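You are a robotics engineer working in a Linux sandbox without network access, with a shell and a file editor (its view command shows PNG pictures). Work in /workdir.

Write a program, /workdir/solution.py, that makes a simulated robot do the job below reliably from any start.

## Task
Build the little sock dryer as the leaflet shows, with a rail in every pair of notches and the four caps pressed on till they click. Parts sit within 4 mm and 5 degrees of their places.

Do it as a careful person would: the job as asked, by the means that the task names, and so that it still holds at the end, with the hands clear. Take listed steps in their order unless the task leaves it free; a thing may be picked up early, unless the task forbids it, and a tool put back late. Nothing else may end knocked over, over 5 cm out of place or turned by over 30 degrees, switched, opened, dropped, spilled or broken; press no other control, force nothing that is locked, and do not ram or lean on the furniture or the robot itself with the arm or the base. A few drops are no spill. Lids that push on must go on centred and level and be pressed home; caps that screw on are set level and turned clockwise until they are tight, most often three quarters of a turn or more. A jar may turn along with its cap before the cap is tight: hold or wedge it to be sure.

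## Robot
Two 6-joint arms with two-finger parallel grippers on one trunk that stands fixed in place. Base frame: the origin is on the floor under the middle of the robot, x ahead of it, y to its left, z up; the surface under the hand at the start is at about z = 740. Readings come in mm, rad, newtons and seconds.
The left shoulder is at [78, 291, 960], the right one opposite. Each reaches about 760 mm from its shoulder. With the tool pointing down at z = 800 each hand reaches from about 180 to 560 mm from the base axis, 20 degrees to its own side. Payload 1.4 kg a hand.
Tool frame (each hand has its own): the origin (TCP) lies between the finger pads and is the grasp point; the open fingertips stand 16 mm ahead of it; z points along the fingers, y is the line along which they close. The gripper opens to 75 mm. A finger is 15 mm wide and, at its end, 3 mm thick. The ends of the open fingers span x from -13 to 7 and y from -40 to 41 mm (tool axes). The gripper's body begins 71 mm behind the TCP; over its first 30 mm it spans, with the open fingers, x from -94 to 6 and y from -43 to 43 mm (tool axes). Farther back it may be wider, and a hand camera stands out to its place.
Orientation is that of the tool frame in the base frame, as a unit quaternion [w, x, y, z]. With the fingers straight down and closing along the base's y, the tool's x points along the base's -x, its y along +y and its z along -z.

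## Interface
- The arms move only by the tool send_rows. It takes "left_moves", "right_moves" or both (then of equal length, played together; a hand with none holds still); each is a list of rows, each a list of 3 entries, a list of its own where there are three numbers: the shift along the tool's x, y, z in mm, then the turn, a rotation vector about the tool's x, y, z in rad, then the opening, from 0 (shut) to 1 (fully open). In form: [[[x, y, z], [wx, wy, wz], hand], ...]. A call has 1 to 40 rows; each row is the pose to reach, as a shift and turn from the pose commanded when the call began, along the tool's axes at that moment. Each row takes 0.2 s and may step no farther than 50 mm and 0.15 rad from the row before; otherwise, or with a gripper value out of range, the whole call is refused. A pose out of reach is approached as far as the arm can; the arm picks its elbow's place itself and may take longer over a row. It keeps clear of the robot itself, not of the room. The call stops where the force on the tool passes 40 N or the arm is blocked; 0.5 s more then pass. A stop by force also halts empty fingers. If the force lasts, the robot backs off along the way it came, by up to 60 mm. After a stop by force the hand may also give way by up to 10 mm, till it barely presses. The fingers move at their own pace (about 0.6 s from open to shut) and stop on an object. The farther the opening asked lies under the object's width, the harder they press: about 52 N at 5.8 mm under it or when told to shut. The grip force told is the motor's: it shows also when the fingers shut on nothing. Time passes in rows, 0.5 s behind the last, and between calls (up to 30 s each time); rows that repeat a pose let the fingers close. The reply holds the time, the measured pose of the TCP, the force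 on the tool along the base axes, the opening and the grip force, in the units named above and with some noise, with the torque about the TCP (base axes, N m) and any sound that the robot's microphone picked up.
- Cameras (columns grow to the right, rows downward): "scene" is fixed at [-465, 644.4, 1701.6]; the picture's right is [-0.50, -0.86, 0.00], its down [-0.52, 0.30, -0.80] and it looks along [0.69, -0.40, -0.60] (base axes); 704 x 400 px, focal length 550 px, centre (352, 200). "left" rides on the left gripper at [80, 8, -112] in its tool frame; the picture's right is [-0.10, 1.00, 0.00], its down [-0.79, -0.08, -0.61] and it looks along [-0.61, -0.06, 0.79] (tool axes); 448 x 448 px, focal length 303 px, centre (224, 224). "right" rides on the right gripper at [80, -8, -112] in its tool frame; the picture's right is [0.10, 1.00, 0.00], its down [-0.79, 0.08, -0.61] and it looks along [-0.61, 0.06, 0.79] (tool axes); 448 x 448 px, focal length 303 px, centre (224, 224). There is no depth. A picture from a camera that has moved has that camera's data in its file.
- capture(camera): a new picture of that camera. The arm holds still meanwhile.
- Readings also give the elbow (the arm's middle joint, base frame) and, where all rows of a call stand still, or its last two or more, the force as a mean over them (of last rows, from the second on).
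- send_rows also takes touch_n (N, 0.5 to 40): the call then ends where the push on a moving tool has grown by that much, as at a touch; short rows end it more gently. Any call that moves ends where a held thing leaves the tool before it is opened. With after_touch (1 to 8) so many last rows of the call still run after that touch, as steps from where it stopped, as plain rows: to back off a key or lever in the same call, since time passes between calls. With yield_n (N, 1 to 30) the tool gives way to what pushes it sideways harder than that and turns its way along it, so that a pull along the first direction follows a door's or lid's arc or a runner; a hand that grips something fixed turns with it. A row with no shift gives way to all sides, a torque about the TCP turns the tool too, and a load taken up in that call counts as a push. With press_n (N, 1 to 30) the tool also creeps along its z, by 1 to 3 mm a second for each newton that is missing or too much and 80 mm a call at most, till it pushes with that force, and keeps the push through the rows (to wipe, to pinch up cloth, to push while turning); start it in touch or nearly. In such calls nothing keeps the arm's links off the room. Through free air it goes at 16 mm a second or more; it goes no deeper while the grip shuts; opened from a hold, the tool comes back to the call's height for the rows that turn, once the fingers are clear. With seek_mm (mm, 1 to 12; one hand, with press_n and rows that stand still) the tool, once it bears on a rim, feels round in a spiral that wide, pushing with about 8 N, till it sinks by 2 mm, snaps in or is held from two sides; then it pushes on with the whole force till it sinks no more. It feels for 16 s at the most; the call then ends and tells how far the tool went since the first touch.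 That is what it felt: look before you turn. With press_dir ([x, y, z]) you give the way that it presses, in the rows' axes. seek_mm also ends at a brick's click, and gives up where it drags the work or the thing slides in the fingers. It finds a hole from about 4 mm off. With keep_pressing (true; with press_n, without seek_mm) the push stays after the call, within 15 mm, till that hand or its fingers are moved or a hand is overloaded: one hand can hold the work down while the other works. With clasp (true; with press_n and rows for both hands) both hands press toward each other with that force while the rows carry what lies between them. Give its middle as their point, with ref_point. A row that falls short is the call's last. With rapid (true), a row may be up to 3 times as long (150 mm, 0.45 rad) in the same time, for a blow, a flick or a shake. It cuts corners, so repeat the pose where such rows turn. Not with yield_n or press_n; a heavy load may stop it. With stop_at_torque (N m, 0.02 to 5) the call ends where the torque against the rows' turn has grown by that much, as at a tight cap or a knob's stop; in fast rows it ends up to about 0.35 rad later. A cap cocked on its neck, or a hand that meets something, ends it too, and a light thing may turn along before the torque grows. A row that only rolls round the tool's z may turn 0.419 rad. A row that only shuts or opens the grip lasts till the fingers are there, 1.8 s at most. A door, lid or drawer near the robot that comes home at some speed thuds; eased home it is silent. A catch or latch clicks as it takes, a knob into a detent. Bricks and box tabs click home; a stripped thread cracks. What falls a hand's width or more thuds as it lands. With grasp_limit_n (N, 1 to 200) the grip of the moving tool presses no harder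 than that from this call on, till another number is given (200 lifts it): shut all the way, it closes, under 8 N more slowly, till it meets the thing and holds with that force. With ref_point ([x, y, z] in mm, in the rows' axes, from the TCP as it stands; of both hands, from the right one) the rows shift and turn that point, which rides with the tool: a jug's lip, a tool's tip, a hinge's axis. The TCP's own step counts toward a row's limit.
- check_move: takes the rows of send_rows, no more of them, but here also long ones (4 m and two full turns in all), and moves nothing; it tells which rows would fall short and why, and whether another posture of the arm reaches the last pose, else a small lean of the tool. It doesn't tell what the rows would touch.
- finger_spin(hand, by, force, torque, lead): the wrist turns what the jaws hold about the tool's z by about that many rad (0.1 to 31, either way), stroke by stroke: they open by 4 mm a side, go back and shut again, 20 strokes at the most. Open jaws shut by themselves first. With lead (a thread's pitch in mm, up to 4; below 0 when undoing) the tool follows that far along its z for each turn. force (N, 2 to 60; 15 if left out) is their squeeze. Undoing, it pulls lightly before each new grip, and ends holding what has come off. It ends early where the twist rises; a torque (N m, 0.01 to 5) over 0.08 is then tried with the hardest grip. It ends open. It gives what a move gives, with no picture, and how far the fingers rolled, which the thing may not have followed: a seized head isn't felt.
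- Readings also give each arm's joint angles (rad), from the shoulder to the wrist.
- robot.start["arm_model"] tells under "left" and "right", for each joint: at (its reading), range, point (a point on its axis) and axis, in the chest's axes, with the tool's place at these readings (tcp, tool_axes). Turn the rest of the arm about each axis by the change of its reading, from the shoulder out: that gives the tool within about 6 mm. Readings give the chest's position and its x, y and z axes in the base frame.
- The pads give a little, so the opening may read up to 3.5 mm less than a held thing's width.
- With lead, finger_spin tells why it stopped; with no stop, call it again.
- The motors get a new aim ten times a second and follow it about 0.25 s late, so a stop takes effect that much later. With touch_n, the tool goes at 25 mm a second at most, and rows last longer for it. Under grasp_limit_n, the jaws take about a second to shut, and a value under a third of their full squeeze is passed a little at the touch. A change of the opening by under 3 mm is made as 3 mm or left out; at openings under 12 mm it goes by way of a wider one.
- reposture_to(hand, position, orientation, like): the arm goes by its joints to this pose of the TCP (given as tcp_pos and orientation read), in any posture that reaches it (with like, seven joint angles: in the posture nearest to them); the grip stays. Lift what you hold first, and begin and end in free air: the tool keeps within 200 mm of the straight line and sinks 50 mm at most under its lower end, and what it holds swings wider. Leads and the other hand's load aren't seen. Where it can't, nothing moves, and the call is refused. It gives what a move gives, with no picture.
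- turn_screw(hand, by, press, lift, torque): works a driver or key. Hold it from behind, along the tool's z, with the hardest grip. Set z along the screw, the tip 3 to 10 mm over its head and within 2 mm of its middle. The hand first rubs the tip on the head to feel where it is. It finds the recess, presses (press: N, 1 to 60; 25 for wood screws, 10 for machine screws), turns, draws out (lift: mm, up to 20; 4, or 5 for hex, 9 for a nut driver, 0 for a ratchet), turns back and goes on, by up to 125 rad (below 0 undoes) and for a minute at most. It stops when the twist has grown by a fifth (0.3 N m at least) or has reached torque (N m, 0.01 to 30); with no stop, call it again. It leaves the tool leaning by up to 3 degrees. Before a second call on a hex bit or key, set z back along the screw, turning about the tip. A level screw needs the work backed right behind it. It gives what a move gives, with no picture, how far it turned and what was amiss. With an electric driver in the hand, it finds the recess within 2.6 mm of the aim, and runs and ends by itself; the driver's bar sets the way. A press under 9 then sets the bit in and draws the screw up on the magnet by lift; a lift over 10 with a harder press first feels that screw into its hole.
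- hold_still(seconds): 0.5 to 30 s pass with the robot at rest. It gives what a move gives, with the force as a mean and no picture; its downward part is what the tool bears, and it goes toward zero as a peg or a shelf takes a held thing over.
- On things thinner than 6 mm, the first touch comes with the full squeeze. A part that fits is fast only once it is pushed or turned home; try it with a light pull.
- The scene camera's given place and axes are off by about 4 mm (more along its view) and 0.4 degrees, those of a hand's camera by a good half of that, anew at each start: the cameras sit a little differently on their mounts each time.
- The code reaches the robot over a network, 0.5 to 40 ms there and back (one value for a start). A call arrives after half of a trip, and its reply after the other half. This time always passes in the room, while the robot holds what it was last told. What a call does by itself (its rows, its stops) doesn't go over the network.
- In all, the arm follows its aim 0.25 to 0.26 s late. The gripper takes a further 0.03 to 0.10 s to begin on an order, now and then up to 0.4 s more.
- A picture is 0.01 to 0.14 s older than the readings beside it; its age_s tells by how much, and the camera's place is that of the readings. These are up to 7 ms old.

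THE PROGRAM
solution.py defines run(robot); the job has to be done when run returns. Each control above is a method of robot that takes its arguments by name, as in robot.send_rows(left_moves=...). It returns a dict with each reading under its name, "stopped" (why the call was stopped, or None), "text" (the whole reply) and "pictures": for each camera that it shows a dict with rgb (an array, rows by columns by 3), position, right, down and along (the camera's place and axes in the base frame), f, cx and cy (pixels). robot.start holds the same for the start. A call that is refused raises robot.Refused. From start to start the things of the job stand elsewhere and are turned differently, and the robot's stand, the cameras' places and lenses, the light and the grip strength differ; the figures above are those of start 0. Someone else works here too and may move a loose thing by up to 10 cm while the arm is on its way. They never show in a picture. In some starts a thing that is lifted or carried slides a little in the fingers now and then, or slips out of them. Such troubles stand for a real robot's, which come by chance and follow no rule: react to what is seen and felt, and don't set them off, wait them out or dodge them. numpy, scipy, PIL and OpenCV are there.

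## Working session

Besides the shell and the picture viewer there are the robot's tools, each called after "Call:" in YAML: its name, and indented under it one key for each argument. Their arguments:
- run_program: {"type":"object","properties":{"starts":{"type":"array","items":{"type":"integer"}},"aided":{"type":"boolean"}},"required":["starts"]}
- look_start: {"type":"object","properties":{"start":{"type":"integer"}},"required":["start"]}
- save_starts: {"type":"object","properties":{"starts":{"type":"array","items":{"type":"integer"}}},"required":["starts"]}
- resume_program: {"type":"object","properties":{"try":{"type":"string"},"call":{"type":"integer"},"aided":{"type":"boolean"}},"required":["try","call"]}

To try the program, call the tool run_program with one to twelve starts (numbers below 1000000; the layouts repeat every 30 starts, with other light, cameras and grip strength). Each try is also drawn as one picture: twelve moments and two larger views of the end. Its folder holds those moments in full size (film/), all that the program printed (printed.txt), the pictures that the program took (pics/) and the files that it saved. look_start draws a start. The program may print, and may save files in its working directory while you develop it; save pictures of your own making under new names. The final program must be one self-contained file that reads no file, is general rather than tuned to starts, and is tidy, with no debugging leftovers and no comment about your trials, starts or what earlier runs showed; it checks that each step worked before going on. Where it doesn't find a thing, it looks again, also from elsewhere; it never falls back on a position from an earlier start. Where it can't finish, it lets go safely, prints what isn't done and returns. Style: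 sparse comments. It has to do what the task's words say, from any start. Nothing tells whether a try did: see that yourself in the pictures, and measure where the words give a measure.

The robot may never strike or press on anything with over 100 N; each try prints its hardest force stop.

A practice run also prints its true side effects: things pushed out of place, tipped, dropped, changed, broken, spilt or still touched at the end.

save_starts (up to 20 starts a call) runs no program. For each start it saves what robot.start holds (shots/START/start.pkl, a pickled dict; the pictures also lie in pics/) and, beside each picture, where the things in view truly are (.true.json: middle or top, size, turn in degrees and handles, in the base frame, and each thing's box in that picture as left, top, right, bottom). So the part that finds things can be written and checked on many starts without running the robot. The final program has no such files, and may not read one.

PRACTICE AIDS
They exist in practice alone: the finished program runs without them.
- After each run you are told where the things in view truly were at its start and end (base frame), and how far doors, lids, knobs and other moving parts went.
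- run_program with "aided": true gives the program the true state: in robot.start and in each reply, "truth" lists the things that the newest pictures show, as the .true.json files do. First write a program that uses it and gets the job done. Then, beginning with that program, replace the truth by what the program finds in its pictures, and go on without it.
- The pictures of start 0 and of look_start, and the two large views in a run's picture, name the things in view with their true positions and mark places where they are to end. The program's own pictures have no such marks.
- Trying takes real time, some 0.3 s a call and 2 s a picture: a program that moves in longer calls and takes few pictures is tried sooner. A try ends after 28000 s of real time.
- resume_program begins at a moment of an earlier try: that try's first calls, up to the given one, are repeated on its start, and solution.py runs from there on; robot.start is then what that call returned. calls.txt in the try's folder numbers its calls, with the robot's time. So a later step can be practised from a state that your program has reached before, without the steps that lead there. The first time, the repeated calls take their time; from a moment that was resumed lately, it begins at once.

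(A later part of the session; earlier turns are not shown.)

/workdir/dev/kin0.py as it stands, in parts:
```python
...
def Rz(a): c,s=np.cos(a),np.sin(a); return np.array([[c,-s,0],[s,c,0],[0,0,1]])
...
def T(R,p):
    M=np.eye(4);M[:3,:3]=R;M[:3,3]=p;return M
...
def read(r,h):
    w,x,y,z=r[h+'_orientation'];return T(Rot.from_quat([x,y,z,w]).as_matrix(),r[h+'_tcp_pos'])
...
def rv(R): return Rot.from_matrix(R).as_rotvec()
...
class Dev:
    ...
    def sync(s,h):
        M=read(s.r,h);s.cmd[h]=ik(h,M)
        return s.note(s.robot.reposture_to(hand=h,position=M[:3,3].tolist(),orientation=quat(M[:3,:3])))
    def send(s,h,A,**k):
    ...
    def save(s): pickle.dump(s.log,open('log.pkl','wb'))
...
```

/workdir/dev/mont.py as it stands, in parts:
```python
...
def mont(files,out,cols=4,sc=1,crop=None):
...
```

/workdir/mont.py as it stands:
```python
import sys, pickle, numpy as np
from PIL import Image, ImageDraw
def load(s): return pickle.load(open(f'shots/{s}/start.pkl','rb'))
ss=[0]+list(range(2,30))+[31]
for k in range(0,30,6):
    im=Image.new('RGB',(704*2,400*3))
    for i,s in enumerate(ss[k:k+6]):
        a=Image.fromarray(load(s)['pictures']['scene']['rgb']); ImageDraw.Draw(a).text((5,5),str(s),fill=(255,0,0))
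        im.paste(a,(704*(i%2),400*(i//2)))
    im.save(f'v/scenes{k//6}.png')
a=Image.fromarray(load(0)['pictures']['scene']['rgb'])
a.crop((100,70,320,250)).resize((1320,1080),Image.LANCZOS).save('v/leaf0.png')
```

View /workdir/v/m.png

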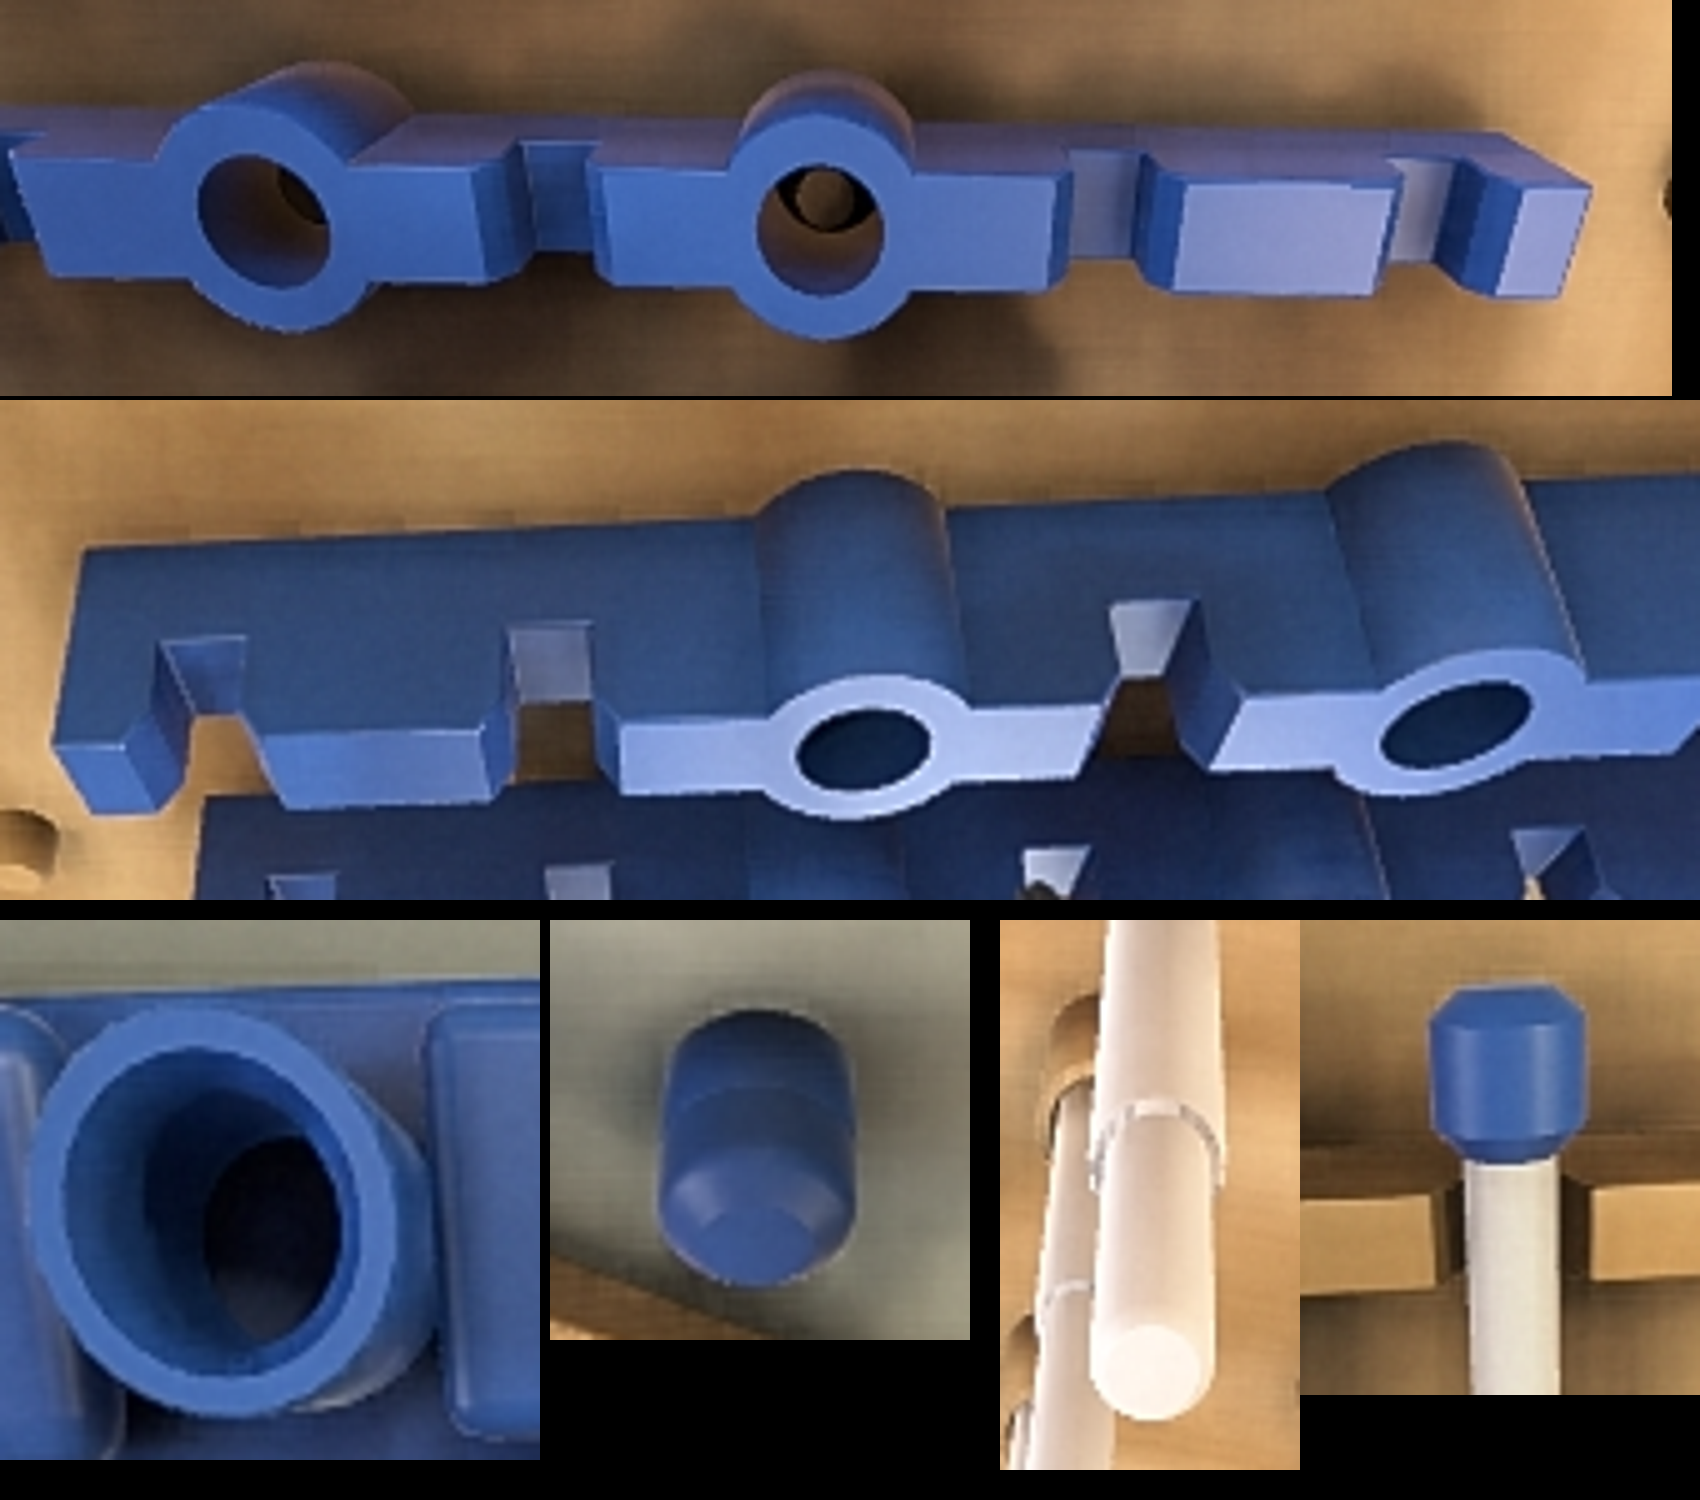

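View /workdir/v/m2.png

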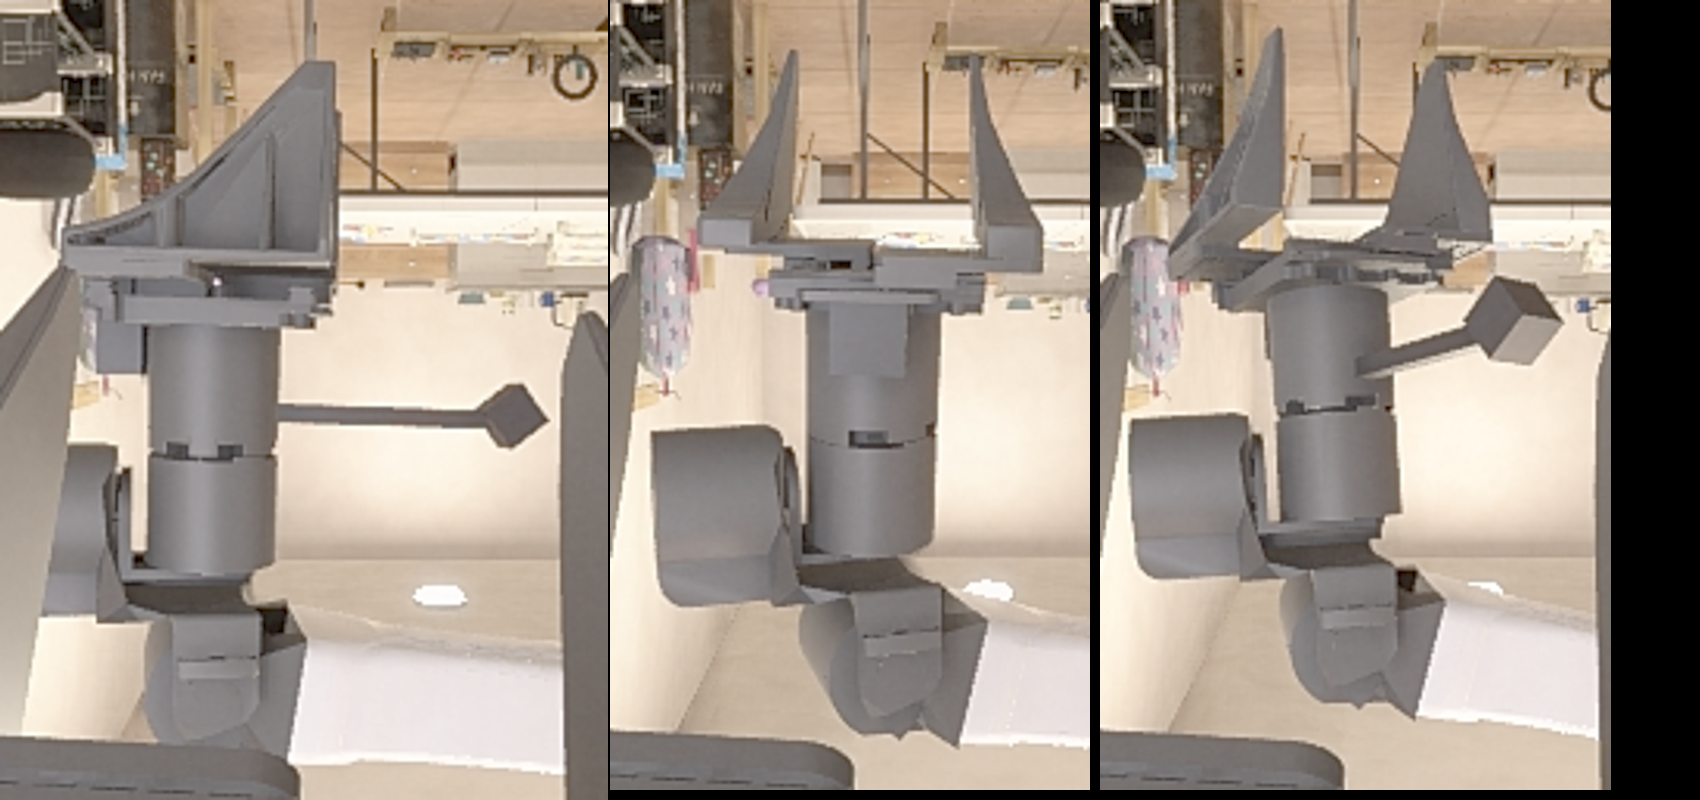

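```bash
cd /workdir
cat > dev/geo0.py <<'E'
import cv2
from scipy import ndimage
BLUE,WHITE,WOOD,DARK=0,1,2,3
def unit(v): return v/np.maximum(np.linalg.norm(v,axis=-1,keepdims=True),1e-9)
def xf(M,P): return P@M[:3,:3].T+M[:3,3]
class Solid:
    def __init__(s,rings,colour):
        V=s.V=np.array(rings,float);s.colour=colour;k,n=V.shape[:2];mid=V.mean((0,1));W=np.roll(V,-1,1)
        side=unit(np.cross(W[1:]-V[:-1],V[1:]-W[:-1]));side*=np.sign(((V[:-1]-mid)*side).sum(-1,keepdims=True))
        ends=[unit(np.cross(V[i]-V[i].mean(0),W[i]-V[i].mean(0)).sum(0)) for i in (0,-1)]
        ends=[e*np.sign((V[i,0]-mid)@e) for e,i in zip(ends,(0,-1))]
        F=np.concatenate([np.tile(ends[0],(1,n,1)),side,np.tile(ends[1],(1,n,1))])
        f=lambda *x:np.concatenate([y.reshape(-1,3) for y in x])
        s.A,s.B,s.N1,s.N2=f(V,V[:-1]),f(W,V[1:]),f(F[:-1],side),f(F[1:],np.roll(side,1,1))
        s.N=f(side,ends[0],ends[1]);s.d=(s.N@f(V).T).max(1);s.pts=f(V)
def ring(r,z,n=24,c=(0,0)):
    t=np.arange(n)*2*np.pi/n;r=r*2/(1+np.cos(np.pi/n))
    return np.c_[c[0]+r*np.cos(t),c[1]+r*np.sin(t),np.full(n,z)]
def lathe(prof,colour,c=(0,0),axes=(0,1,2),n=24): return Solid([ring(r,z,n,c)[:,axes] for r,z in prof],colour)
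def box(x0,x1,y0,y1,z0,z1,colour): return Solid([[(x0,y0,z),(x1,y0,z),(x1,y1,z),(x0,y1,z)] for z in (z0,z1)],colour)
def pillow(cx,cy,hx,hy,z0,z1,r,colour):
    def lay(q,z): return [(cx+sx*(hx-r)+q*np.cos(t),cy+sy*(hy-r)+q*np.sin(t),z) for k,(sx,sy) in enumerate(((1,1),(-1,1),(-1,-1),(1,-1))) for t in np.pi/2*(k+np.arange(4)/3)]
    return Solid([lay(r,z0)]+[lay(max(r*np.cos(t),.05),z1-r+r*np.sin(t)) for t in np.arange(4)*np.pi/6.5],colour)
class Shape:
    def __init__(s,solids,rims=(),like=None,gap=3.):
        s.solids=solids
        A,B,N1,N2=([getattr(x,k) for x in solids] for k in ('A','B','N1','N2'))
        own=[np.full(len(x.A),i) for i,x in enumerate(solids)];col=[np.full(len(x.A),x.colour) for x in solids]
        for r,z,c,up in rims:
            V=ring(r,z,24,c);W=np.roll(V,-1,0);A.append(V);B.append(W);n=np.tile([0,0,up*1.],(24,1))
            N1.append(n);N2.append(n);own.append(np.full(24,-1));col.append(np.full(24,BLUE))
        A,B,N1,N2,own,col=map(np.concatenate,(A,B,N1,N2,own,col))
        if like is None:
            m=np.ceil(np.linalg.norm(B-A,axis=1)/gap).astype(int);e=np.repeat(np.arange(len(m)),m)
            t=np.concatenate([(np.arange(k)+.5)/k for k in m if k]);P=A[e]+t[:,None]*(B-A)[e];keep=np.ones(len(e),bool)
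            for i,x in enumerate(solids): keep&=((P@x.N.T-x.d).max(1)>.05)|(own[e]==i)|(own[e]<0)
            s.e,s.t=e[keep],t[keep]
        else: s.e,s.t=like.e,like.t
        e=s.e;s.P=A[e]+s.t[:,None]*(B-A)[e];s.D=unit(B-A)[e];s.N1=N1[e];s.N2=N2[e];s.colour=col[e];s.rim=own[e]<0
        s.sharp=(s.N1*s.N2).sum(1)<.5
        s.len=(np.linalg.norm(B-A,axis=1)/np.maximum(np.ceil(np.linalg.norm(B-A,axis=1)/gap),1))[e]
class View:
    def __init__(s,p):
        s.rgb=p['rgb'];s.f=p['f'];s.c=np.array([p['cx'],p['cy']])-.5
        u,_,v=np.linalg.svd(np.c_[p['right'],p['down'],p['along']]);s.M=T(u@v,p['position'])
        s.img=cv2.GaussianBlur(s.rgb.astype(np.float32),(0,0),.6)
        s.h,s.w=s.rgb.shape[:2]
        I=s.img+8;s.blue=np.clip((np.log(I[...,2]/np.sqrt(I[...,0]*I[...,1]))-.1)/.2,0,1)
    def px(s,C): return C[...,:2]/C[...,2:]*s.f+s.c
    def at(s,img,uv): return cv2.remap(img,uv.astype(np.float32),None,cv2.INTER_LINEAR,borderMode=cv2.BORDER_REPLICATE)
def hidden(C,scene):
    """C: points in the camera frame; scene: (pose in camera frame, shape)."""
    hid=np.zeros(len(C),bool);uv=C[:,:2]/C[:,2:];L=np.linalg.norm(C,axis=1)
    for M,sh in scene:
        for x in sh.solids:
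            V=xf(M,x.pts)
            if V[:,2].max()<5: continue
            if V[:,2].min()>5:
                q=V[:,:2]/V[:,2:];i=np.flatnonzero(((uv>q.min(0))&(uv<q.max(0))).all(1)&~hid&(C[:,2]>V[:,2].min()))
            else: i=np.flatnonzero(~hid)
            if not len(i): continue
            N=x.N@M[:3,:3].T;d=x.d+N@M[:3,3]-.12;k=C[i]@N.T
            with np.errstate(all='ignore'): t=d/k
            lo=np.where(k<0,t,0).max(1);hi=np.where(k>0,t,1).min(1)
            hid[i[lo<np.minimum(hi,1-.3/L[i])]]=True
    return hid
def edges(v,M,sh,scene):
    C=xf(M,sh.P);n1=sh.N1@M[:3,:3].T;n2=sh.N2@M[:3,:3].T
    f1=(C*n1).sum(1)<0;f2=(C*n2).sum(1)<0;sil=f1!=f2
    i=np.flatnonzero((sil|(f1&f2&(sh.sharp|sh.rim)))&(C[:,2]>20))
    uv=v.px(C[i]);i=i[(uv>3).all(1)&(uv<(v.w-4,v.h-4)).all(1)]
    i=i[~hidden(C[i],scene)];C=C[i]
    n=np.cross(C,sh.D[i]@M[:3,:3].T);n*=np.where((n*(n1+n2)[i]).sum(1)<0,-1,1)[:,None]
    return i,unit(n[:,:2]),sil[i]
def search(v,uv,n,R,colour,sil):
    s=np.arange(-R-2,R+2.01,.5);P=uv[:,None]+s[None,:,None]*n[:,None]
    I=np.sqrt(v.at(v.img,P)+4);b=v.at(v.blue,P)
    g=np.linalg.norm(I[:,2:]-I[:,:-2],axis=2)[:,2:-2];db=(b[:,:-6]-b[:,6:]);s=s[3:-3]
    w=np.where(((colour==BLUE)&sil)[:,None],.35+np.clip(db,-.3,1),1)
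    w=w*np.where((colour==BLUE)[:,None],.1+np.maximum(b[:,:-6],b[:,6:]*~sil[:,None]),1)
    peak=(g[:,1:-1]>=g[:,:-2])&(g[:,1:-1]>g[:,2:])
    sc=np.minimum(g,2.5)[:,1:-1]*w[:,1:-1]*peak*np.exp(-.5*(s[1:-1]/(.7*R))**2)
    k=sc.argmax(1)+1;r=np.arange(len(k));a,m,c=g[r,k-1],g[r,k],g[r,k+1]
    return s[k]+.25*(a-c)/np.minimum(a-2*m+c,-1e-6),np.where(sc.max(1)>0,m,0)
E
cat > dev/models0.py <<'E'
G=dict(fx=130,pw=19,pl=100,pt=6,by=70,bw=16,bl=26,bh=18,br=3,cw=16,cl=14,ch=24,cr=3,sy=28,sr=14,sh=40,si=11,tr=5,tz=14,
 aw=6,ah=26,hr=12,hw=7,hn=5.7,nz=13,nw=4.6,nt=7.5,nc=21,n1=60,n2=96,wl=109,nl=74,m1=61,
 r1=8,r2=6.5,r3=5,z1=140,z2=225,z3=251,uc=1.5,rr=4,kr=6.5,k0=137,k1=139,k2=149,k3=151,kc=4.5,
 capr=9,caph=20,capc=3,capt=5.5,capi=6)
def base_shape(g,like=None):
    S=[lathe([(g['tr'],-g['fx']),(g['tr'],g['fx'])],WHITE,(0,g['tz']),(2,0,1))];rims=[]
    for x in (-g['fx'],g['fx']):
        S+=[box(x-g['pw'],x+g['pw'],-g['pl'],g['pl'],0,g['pt'],BLUE),pillow(x,0,g['cw'],g['cl'],g['pt']-1,g['ch'],g['cr'],BLUE)]
        for s in (-1,1):
            S+=[pillow(x,s*g['by'],g['bw'],g['bl'],g['pt']-1,g['bh'],g['br'],BLUE),lathe([(g['sr'],g['pt']-1),(g['sr'],g['sh'])],BLUE,(x,s*g['sy']))]
            rims.append((g['si'],g['sh'],(x,s*g['sy']),1))
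    return Shape(S,rims,like)
def arm_shape(g,wide,like=None):
    L=g['wl'] if wide else g['nl'];N=[-g['n2'],-g['n1'],0,g['n1'],g['n2']] if wide else [-g['m1'],0,g['m1']]
    w,h=g['aw'],g['ah'];S=[box(-L,L,-w,w,0,g['nz'],BLUE)];rims=[]
    for a,b in zip([None]+N,N+[None]):
        p=[(-L,h),(-L,g['nz'])] if a is None else [(a+g['nt'],h),(a+g['nw'],g['nc']),(a+g['nw'],g['nz'])]
        p+=[(L,g['nz']),(L,h)] if b is None else [(b-g['nw'],g['nz']),(b-g['nw'],g['nc']),(b-g['nt'],h)]
        S.append(Solid([[(x,y,z) for x,z in p] for y in (-w,w)],BLUE))
    for x in (-g['sy'],g['sy']):
        S.append(lathe([(g['hr'],0),(g['hr'],h)],BLUE,(x,0)));rims.append((g['hw'] if wide else g['hn'],h,(x,0),1))
    return Shape(S,rims,like)
def upright_shape(g,like=None):
    return Shape([lathe([(g['r1']-1,0),(g['r1'],1),(g['r1'],g['z1'])],WHITE),lathe([(g['r2'],g['z1']-1),(g['r2'],g['z2'])],WHITE),lathe([(g['r3'],g['z2']-1),(g['r3'],g['z3']-g['uc']),(g['r3']-g['uc'],g['z3'])],WHITE)],(),like)
def rail_shape(g,like=None):
    return Shape([lathe([(g['rr'],-145),(g['rr'],145)],WHITE,(0,0),(2,0,1))]+[lathe([(g['kc'],s*g['k0']),(g['kr'],s*g['k1']),(g['kr'],s*g['k2']),(g['kc'],s*g['k3'])],BLUE,(0,0),(2,0,1)) for s in (-1,1)],(),like)
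def cap_shape(g,like=None):
    return Shape([lathe([(g['capr'],0),(g['capr'],g['caph']-g['capc']),(g['capt'],g['caph'])],BLUE)],[(g['capi'],0,(0,0),-1)],like,2.)
E
cat > dev/cal0.py <<'E'
for f in ('kin0','geo0','models0'): exec(open(f'/workdir/dev/{f}.py').read())
from PIL import Image
def twist(d): return T(Rot.from_rotvec(d[3:]).as_matrix(),d[:3])
inv=np.linalg.inv
def gripmask(v):
    I=v.rgb.astype(float);dark=(I.max(2)<95)&(I.max(2)-I.min(2)<22)
    dark=ndimage.binary_opening(dark,iterations=2);lab,_=ndimage.label(dark)
    m=np.isin(lab,[l for l in np.unique(lab[-5]) if l]);return ndimage.binary_dilation(ndimage.binary_fill_holes(m),iterations=4)
def overlay(v,cam,objs,sc=3):
    im=cv2.resize(v.rgb,None,fx=sc,fy=sc,interpolation=cv2.INTER_CUBIC);ci=inv(cam);scene=[(ci@M,sh) for M,sh in objs]
    for M,sh in scene:
        i,n,sil=edges(v,M,sh,scene)
        for p,s_ in zip((v.px(xf(M,sh.P[i]))+.5)*sc-.5,sil): cv2.circle(im,(int(p[0]*4),int(p[1]*4)),4,(255,0,0) if s_ else (255,255,0),-1,cv2.LINE_AA,2)
    return im
def coarse(v,cam,objs,sig=(8,.05),N=3000):
    rng=np.random.default_rng(0);best=cam
    for lev,(k,bl) in enumerate(((1,5),(.4,3),(.15,1.5),(.06,1))):
        ci=inv(best);scene=[(ci@M,sh) for M,sh in objs];C=[];Nn=[]
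        for M,sh in scene:
            i,n,sil=edges(v,M,sh,scene);m=sil&(sh.colour[i]==BLUE);C.append(xf(M,sh.P[i[m]]));Nn.append(n[m])
        C=np.concatenate(C);Nn=np.concatenate(Nn);j=rng.permutation(len(C))[:250];C=C[j];Nn=Nn[j]
        b=cv2.GaussianBlur(v.blue,(0,0),bl);D=rng.normal(size=(N,6))*np.r_[[sig[0]]*3,[sig[1]]*3]*k;D[0]=0
        P=np.einsum('hij,pj->hpi',Rot.from_rotvec(D[:,3:]).as_matrix(),C)+D[:,None,:3];uv=v.px(P)
        sc=(v.at(b,uv-Nn*bl)-v.at(b,uv+Nn*bl)).mean(1);best=best@inv(twist(D[sc.argmax()]))
    return best
def assoc(v,cam,objs,R):
    ci=inv(cam);scene=[(ci@M,sh) for M,sh in objs];out=[]
    for k,(M,sh) in enumerate(scene):
        i,n,sil=edges(v,M,sh,scene);uv=v.px(xf(M,sh.P[i]))
        if hasattr(v,'mask') and len(i):
            m=~v.mask[uv[:,1].astype(int),uv[:,0].astype(int)];i,n,sil,uv=i[m],n[m],sil[m],uv[m]
        if not len(i): continue
        d,g=search(v,uv,n,R,sh.colour[i],sil);m=g>.45
        out.append((k,i[m],n[m],(uv+d[:,None]*n)[m],sil[m]))
    return out
def resid(v,cam,objs,As):
    ci=inv(cam);return np.concatenate([((v.px(xf(ci@objs[k][0],objs[k][1].P[i]))-q)*n).sum(1) for k,i,n,q,s in As])
def fitcam(v,cam,objs,Rs=(8,6,4,3,2,2)):
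    for R in Rs:
        As=assoc(v,cam,objs,R);r=resid(v,cam,objs,As);h=np.r_[[.01]*3,[1e-5]*3]
        J=np.array([(resid(v,cam@twist(np.eye(6)[j]*h),objs,As)-r)/h[j] for j in range(6)]).T;d=np.zeros(6)
        for it in range(6):
            w=1/(1+((r+J@d)/(R/4))**2);d=-np.linalg.solve(J.T@(J*w[:,None])+np.diag([.01]*3+[400]*3),J.T@(w*r))
        cam=cam@twist(d)
    r=r+J@d;return cam,len(r),np.median(np.abs(r))
def pics(run):
    return [x for x in pickle.load(open(f'/workdir/runs/{run}/log.pkl','rb')) if x[0]=='pic']
E
cat > dev/c1.py <<'E'
exec(open('/workdir/dev/cal0.py').read())
P=pics('007_start0');ims=[]
objs=[(T(Rz(np.radians(9)),[541,163,740]),base_shape(G))]
for x in P[:8]:
    v=View(x[5]['pictures'][x[1]]);v.mask=gripmask(v)
    t=time.time();cam=coarse(v,v.M,objs);cam,n,e=fitcam(v,cam,objs);print(n,e,time.time()-t,(inv(v.M)@cam)[:3,3],np.degrees(rv((inv(v.M)@cam)[:3,:3])))
    ims.append(overlay(v,cam,objs)[:900])
Image.fromarray(np.hstack([np.vstack([ims[1][:500],ims[2][:850]]),np.vstack([ims[6][:675,:700],ims[4][:675,400:1100]])])).save('/workdir/v/m.png')
E
python3 dev/c1.py
```

```text
503 0.4526517603678879 1.3796100616455078 [-3.922  3.687  1.736] [ 1.641  1.573 -1.805]
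439 0.5985397188197438 0.8968346118927002 [-2.631 -0.606  2.103] [-0.952  2.355 -1.913]
786 0.5591318039660537 1.043550729751587 [-1.13   0.043 -1.564] [ 1.057  2.284 -1.051]
858 0.6448135392102725 0.7906734943389893 [-3.741 -4.3    1.569] [ 0.366  2.585 -0.563]
385 0.6289699739585823 0.910811185836792 [-10.148  -4.351   7.185] [-0.208  3.506 -0.377]
487 0.8449459255135232 1.290309190750122 [-10.309  -8.366  -0.425] [-1.057  2.118 -1.228]
396 0.6295159325661841 0.6097962856292725 [ 1.968 -1.712 -5.723] [-0.032  0.509 -3.558]
520 0.5600045317398104 0.9237830638885498 [-8.263  1.763  2.943] [-0.303  3.336 -0.578]
```

View /workdir/v/m.png

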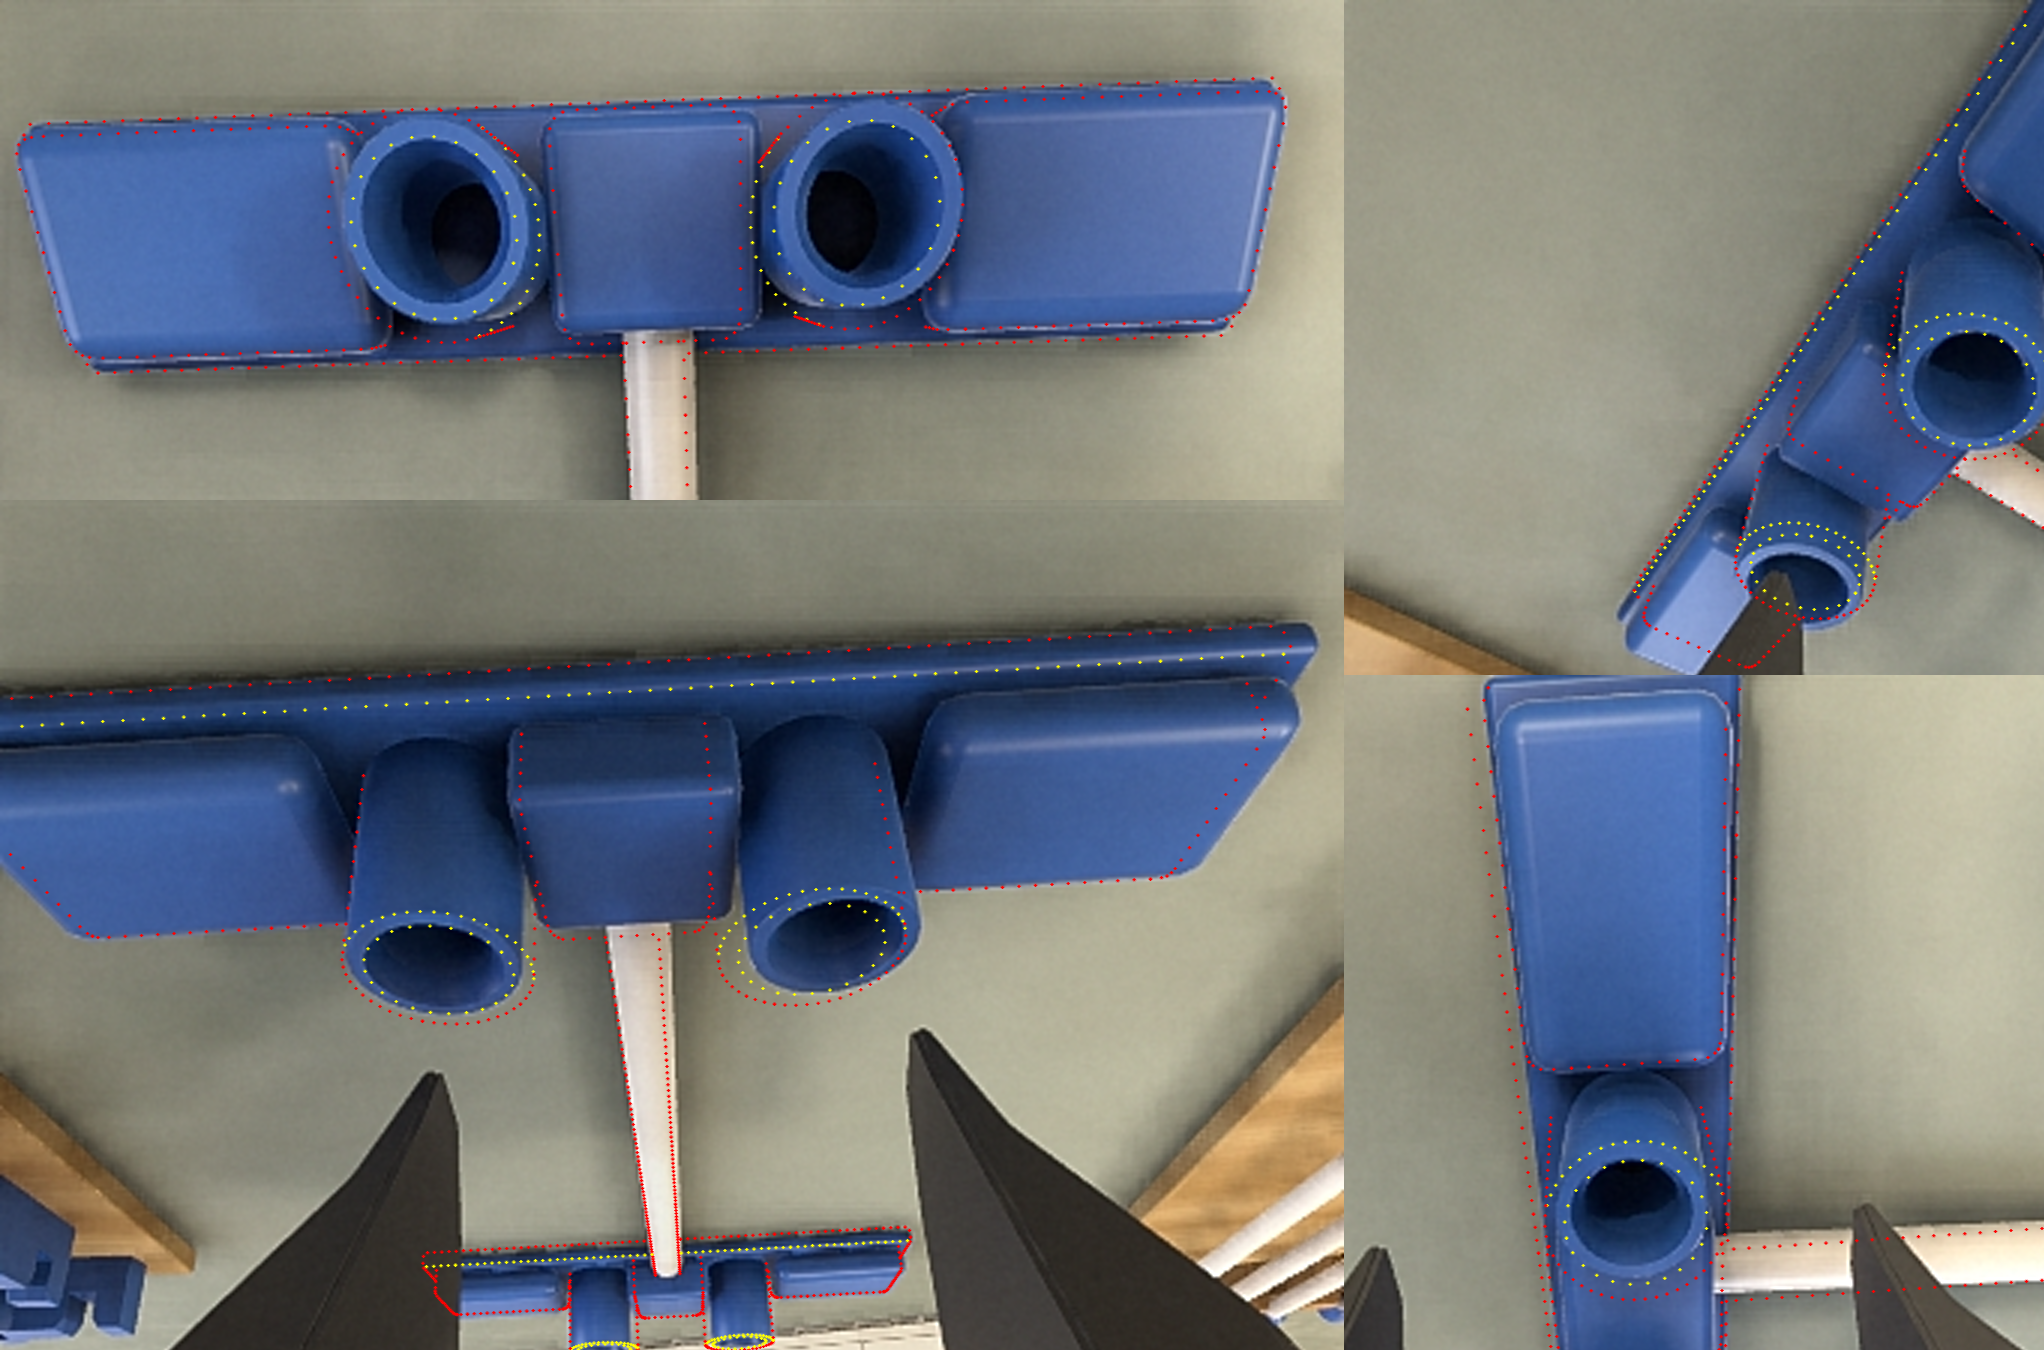

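```bash
cd /workdir; python3 - <<'E'
s=open('dev/models0.py').read()
s=s.replace("box(x-g['pw'],x+g['pw'],-g['pl'],g['pl'],0,g['pt'],BLUE)","pillow(x,0,g['pw'],g['pl'],0,g['pt'],g['pr'],BLUE)").replace("pt=6,","pt=6,pr=2,bx=541,by0=163,byaw=9,").replace("fx=130,pw=19","fx=131,pw=18").replace("sy=28,sr=14","sy=30,sr=13").replace("si=11,tr=5","si=10.3,tr=6").replace("cl=14","cl=15").replace("ch=24","ch=22").replace("by=70","by=71.5").replace("n1=60,n2=96","n1=62,n2=96").replace("m1=61","m1=62")
open('dev/models0.py','w').write(s)
E
cat > dev/c2.py <<'E'
exec(open('/workdir/dev/cal0.py').read())
import json
def bundle(views,cams,build,g,names,Rs,sig=3.):
    g=dict(g);g0=dict(g);m=len(names)
    for R in Rs:
        objs=build(g,None);alt=[build({**g,k:g[k]+.01},objs) for k in names];Js=[];rs=[];n=len(views)
        for vi,v in enumerate(views):
            cam=cams[vi];As=assoc(v,cam,objs,R);r=resid(v,cam,objs,As);h=np.r_[[.01]*3,[1e-5]*3]
            J=np.zeros((len(r),m+1+6*n))
            for j in range(6): J[:,m+1+6*vi+j]=(resid(v,cam@twist(np.eye(6)[j]*h),objs,As)-r)/h[j]
            for j in range(m): J[:,j]=(resid(v,cam,alt[j],As)-r)/.01
            J[:,m]=np.concatenate([a[4] for a in As])*0
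            Js.append(J);rs.append(r)
        J=np.vstack(Js);r=np.concatenate(rs);d=np.zeros(J.shape[1]);Pp=np.diag([1/sig**2]*m+[1]+([.01]*3+[400]*3)*n)
        for it in range(6):
            w=1/(1+((r+J@d)/(R/5))**2);H=J.T@(J*w[:,None])+Pp;d=-np.linalg.solve(H,J.T@(w*r))
        for j,k in enumerate(names): g[k]+=d[j]
        for vi in range(n): cams[vi]=cams[vi]@twist(d[m+1+6*vi:m+7+6*vi])
    print('med',np.median(np.abs(r+J@d)),len(r));sd=np.sqrt(np.diag(np.linalg.inv(H)))*.4
    print(', '.join('%s=%.2f(%.2f)'%(k,g[k],s) for k,s in zip(names,sd)));return g
if __name__=='__main__':
    P=pics('007_start0');views=[];cams=[]
    def build(g,like): return [(T(Rz(np.radians(9)),[541,163,740]),base_shape({**g,'fx':149-g['pw']},like and like[0][1]))]
    for x in P[:8]:
        v=View(x[5]['pictures'][x[1]]);v.mask=gripmask(v);views.append(v);cams.append(coarse(v,v.M,build(G,None)))
    g=bundle(views,cams,build,G,'pw pt pr by bw bl bh br cw cl ch cr sy sr sh si tr tz'.split(),(8,8,6,6,4,4,3,3,2,2,2))
    for v,cam in zip(views,cams): print((inv(v.M)@cam)[:3,3],np.degrees(rv((inv(v.M)@cam)[:3,:3])))
    ims=[overlay(v,c,build(g,None))[:900] for v,c in zip(views,cams)]
    Image.fromarray(np.hstack([np.vstack([ims[1][:450],ims[2][100:850]]),np.vstack([ims[6][100:700,200:700],ims[4][100:700,500:1000]])])).save('/workdir/v/m.png')
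E
python3 dev/c2.py
```

```text
med 0.27474455368767253 4890
pw=18.73(0.02), pt=5.02(0.11), pr=1.47(0.11), by=70.74(0.04), bw=17.86(0.03), bl=27.18(0.05), bh=17.17(0.06), br=6.80(0.10), cw=15.11(0.04), cl=16.72(0.03), ch=21.09(0.08), cr=3.47(0.12), sy=29.14(0.02), sr=12.44(0.01), sh=37.02(0.04), si=9.88(0.01), tr=6.13(0.01), tz=6.05(0.06)
[-7.259 -0.167  2.76 ] [ 0.824  2.656 -1.158]
[-5.29   2.315  4.79 ] [ 0.293  2.988 -1.55 ]
[-4.086 -3.534  3.689] [ 0.736  2.807 -0.791]
[-4.034 -4.11   3.3  ] [ 0.68   2.689 -0.573]
[-4.44  -0.998  2.076] [ 1.031  1.522 -2.239]
[-7.51  -2.114  1.324] [ 1.317  1.49  -2.738]
[-4.609 -1.075  0.507] [ 1.48   2.227 -1.806]
[-7.023 -1.371  5.916] [-0.454  2.919 -1.003]
```

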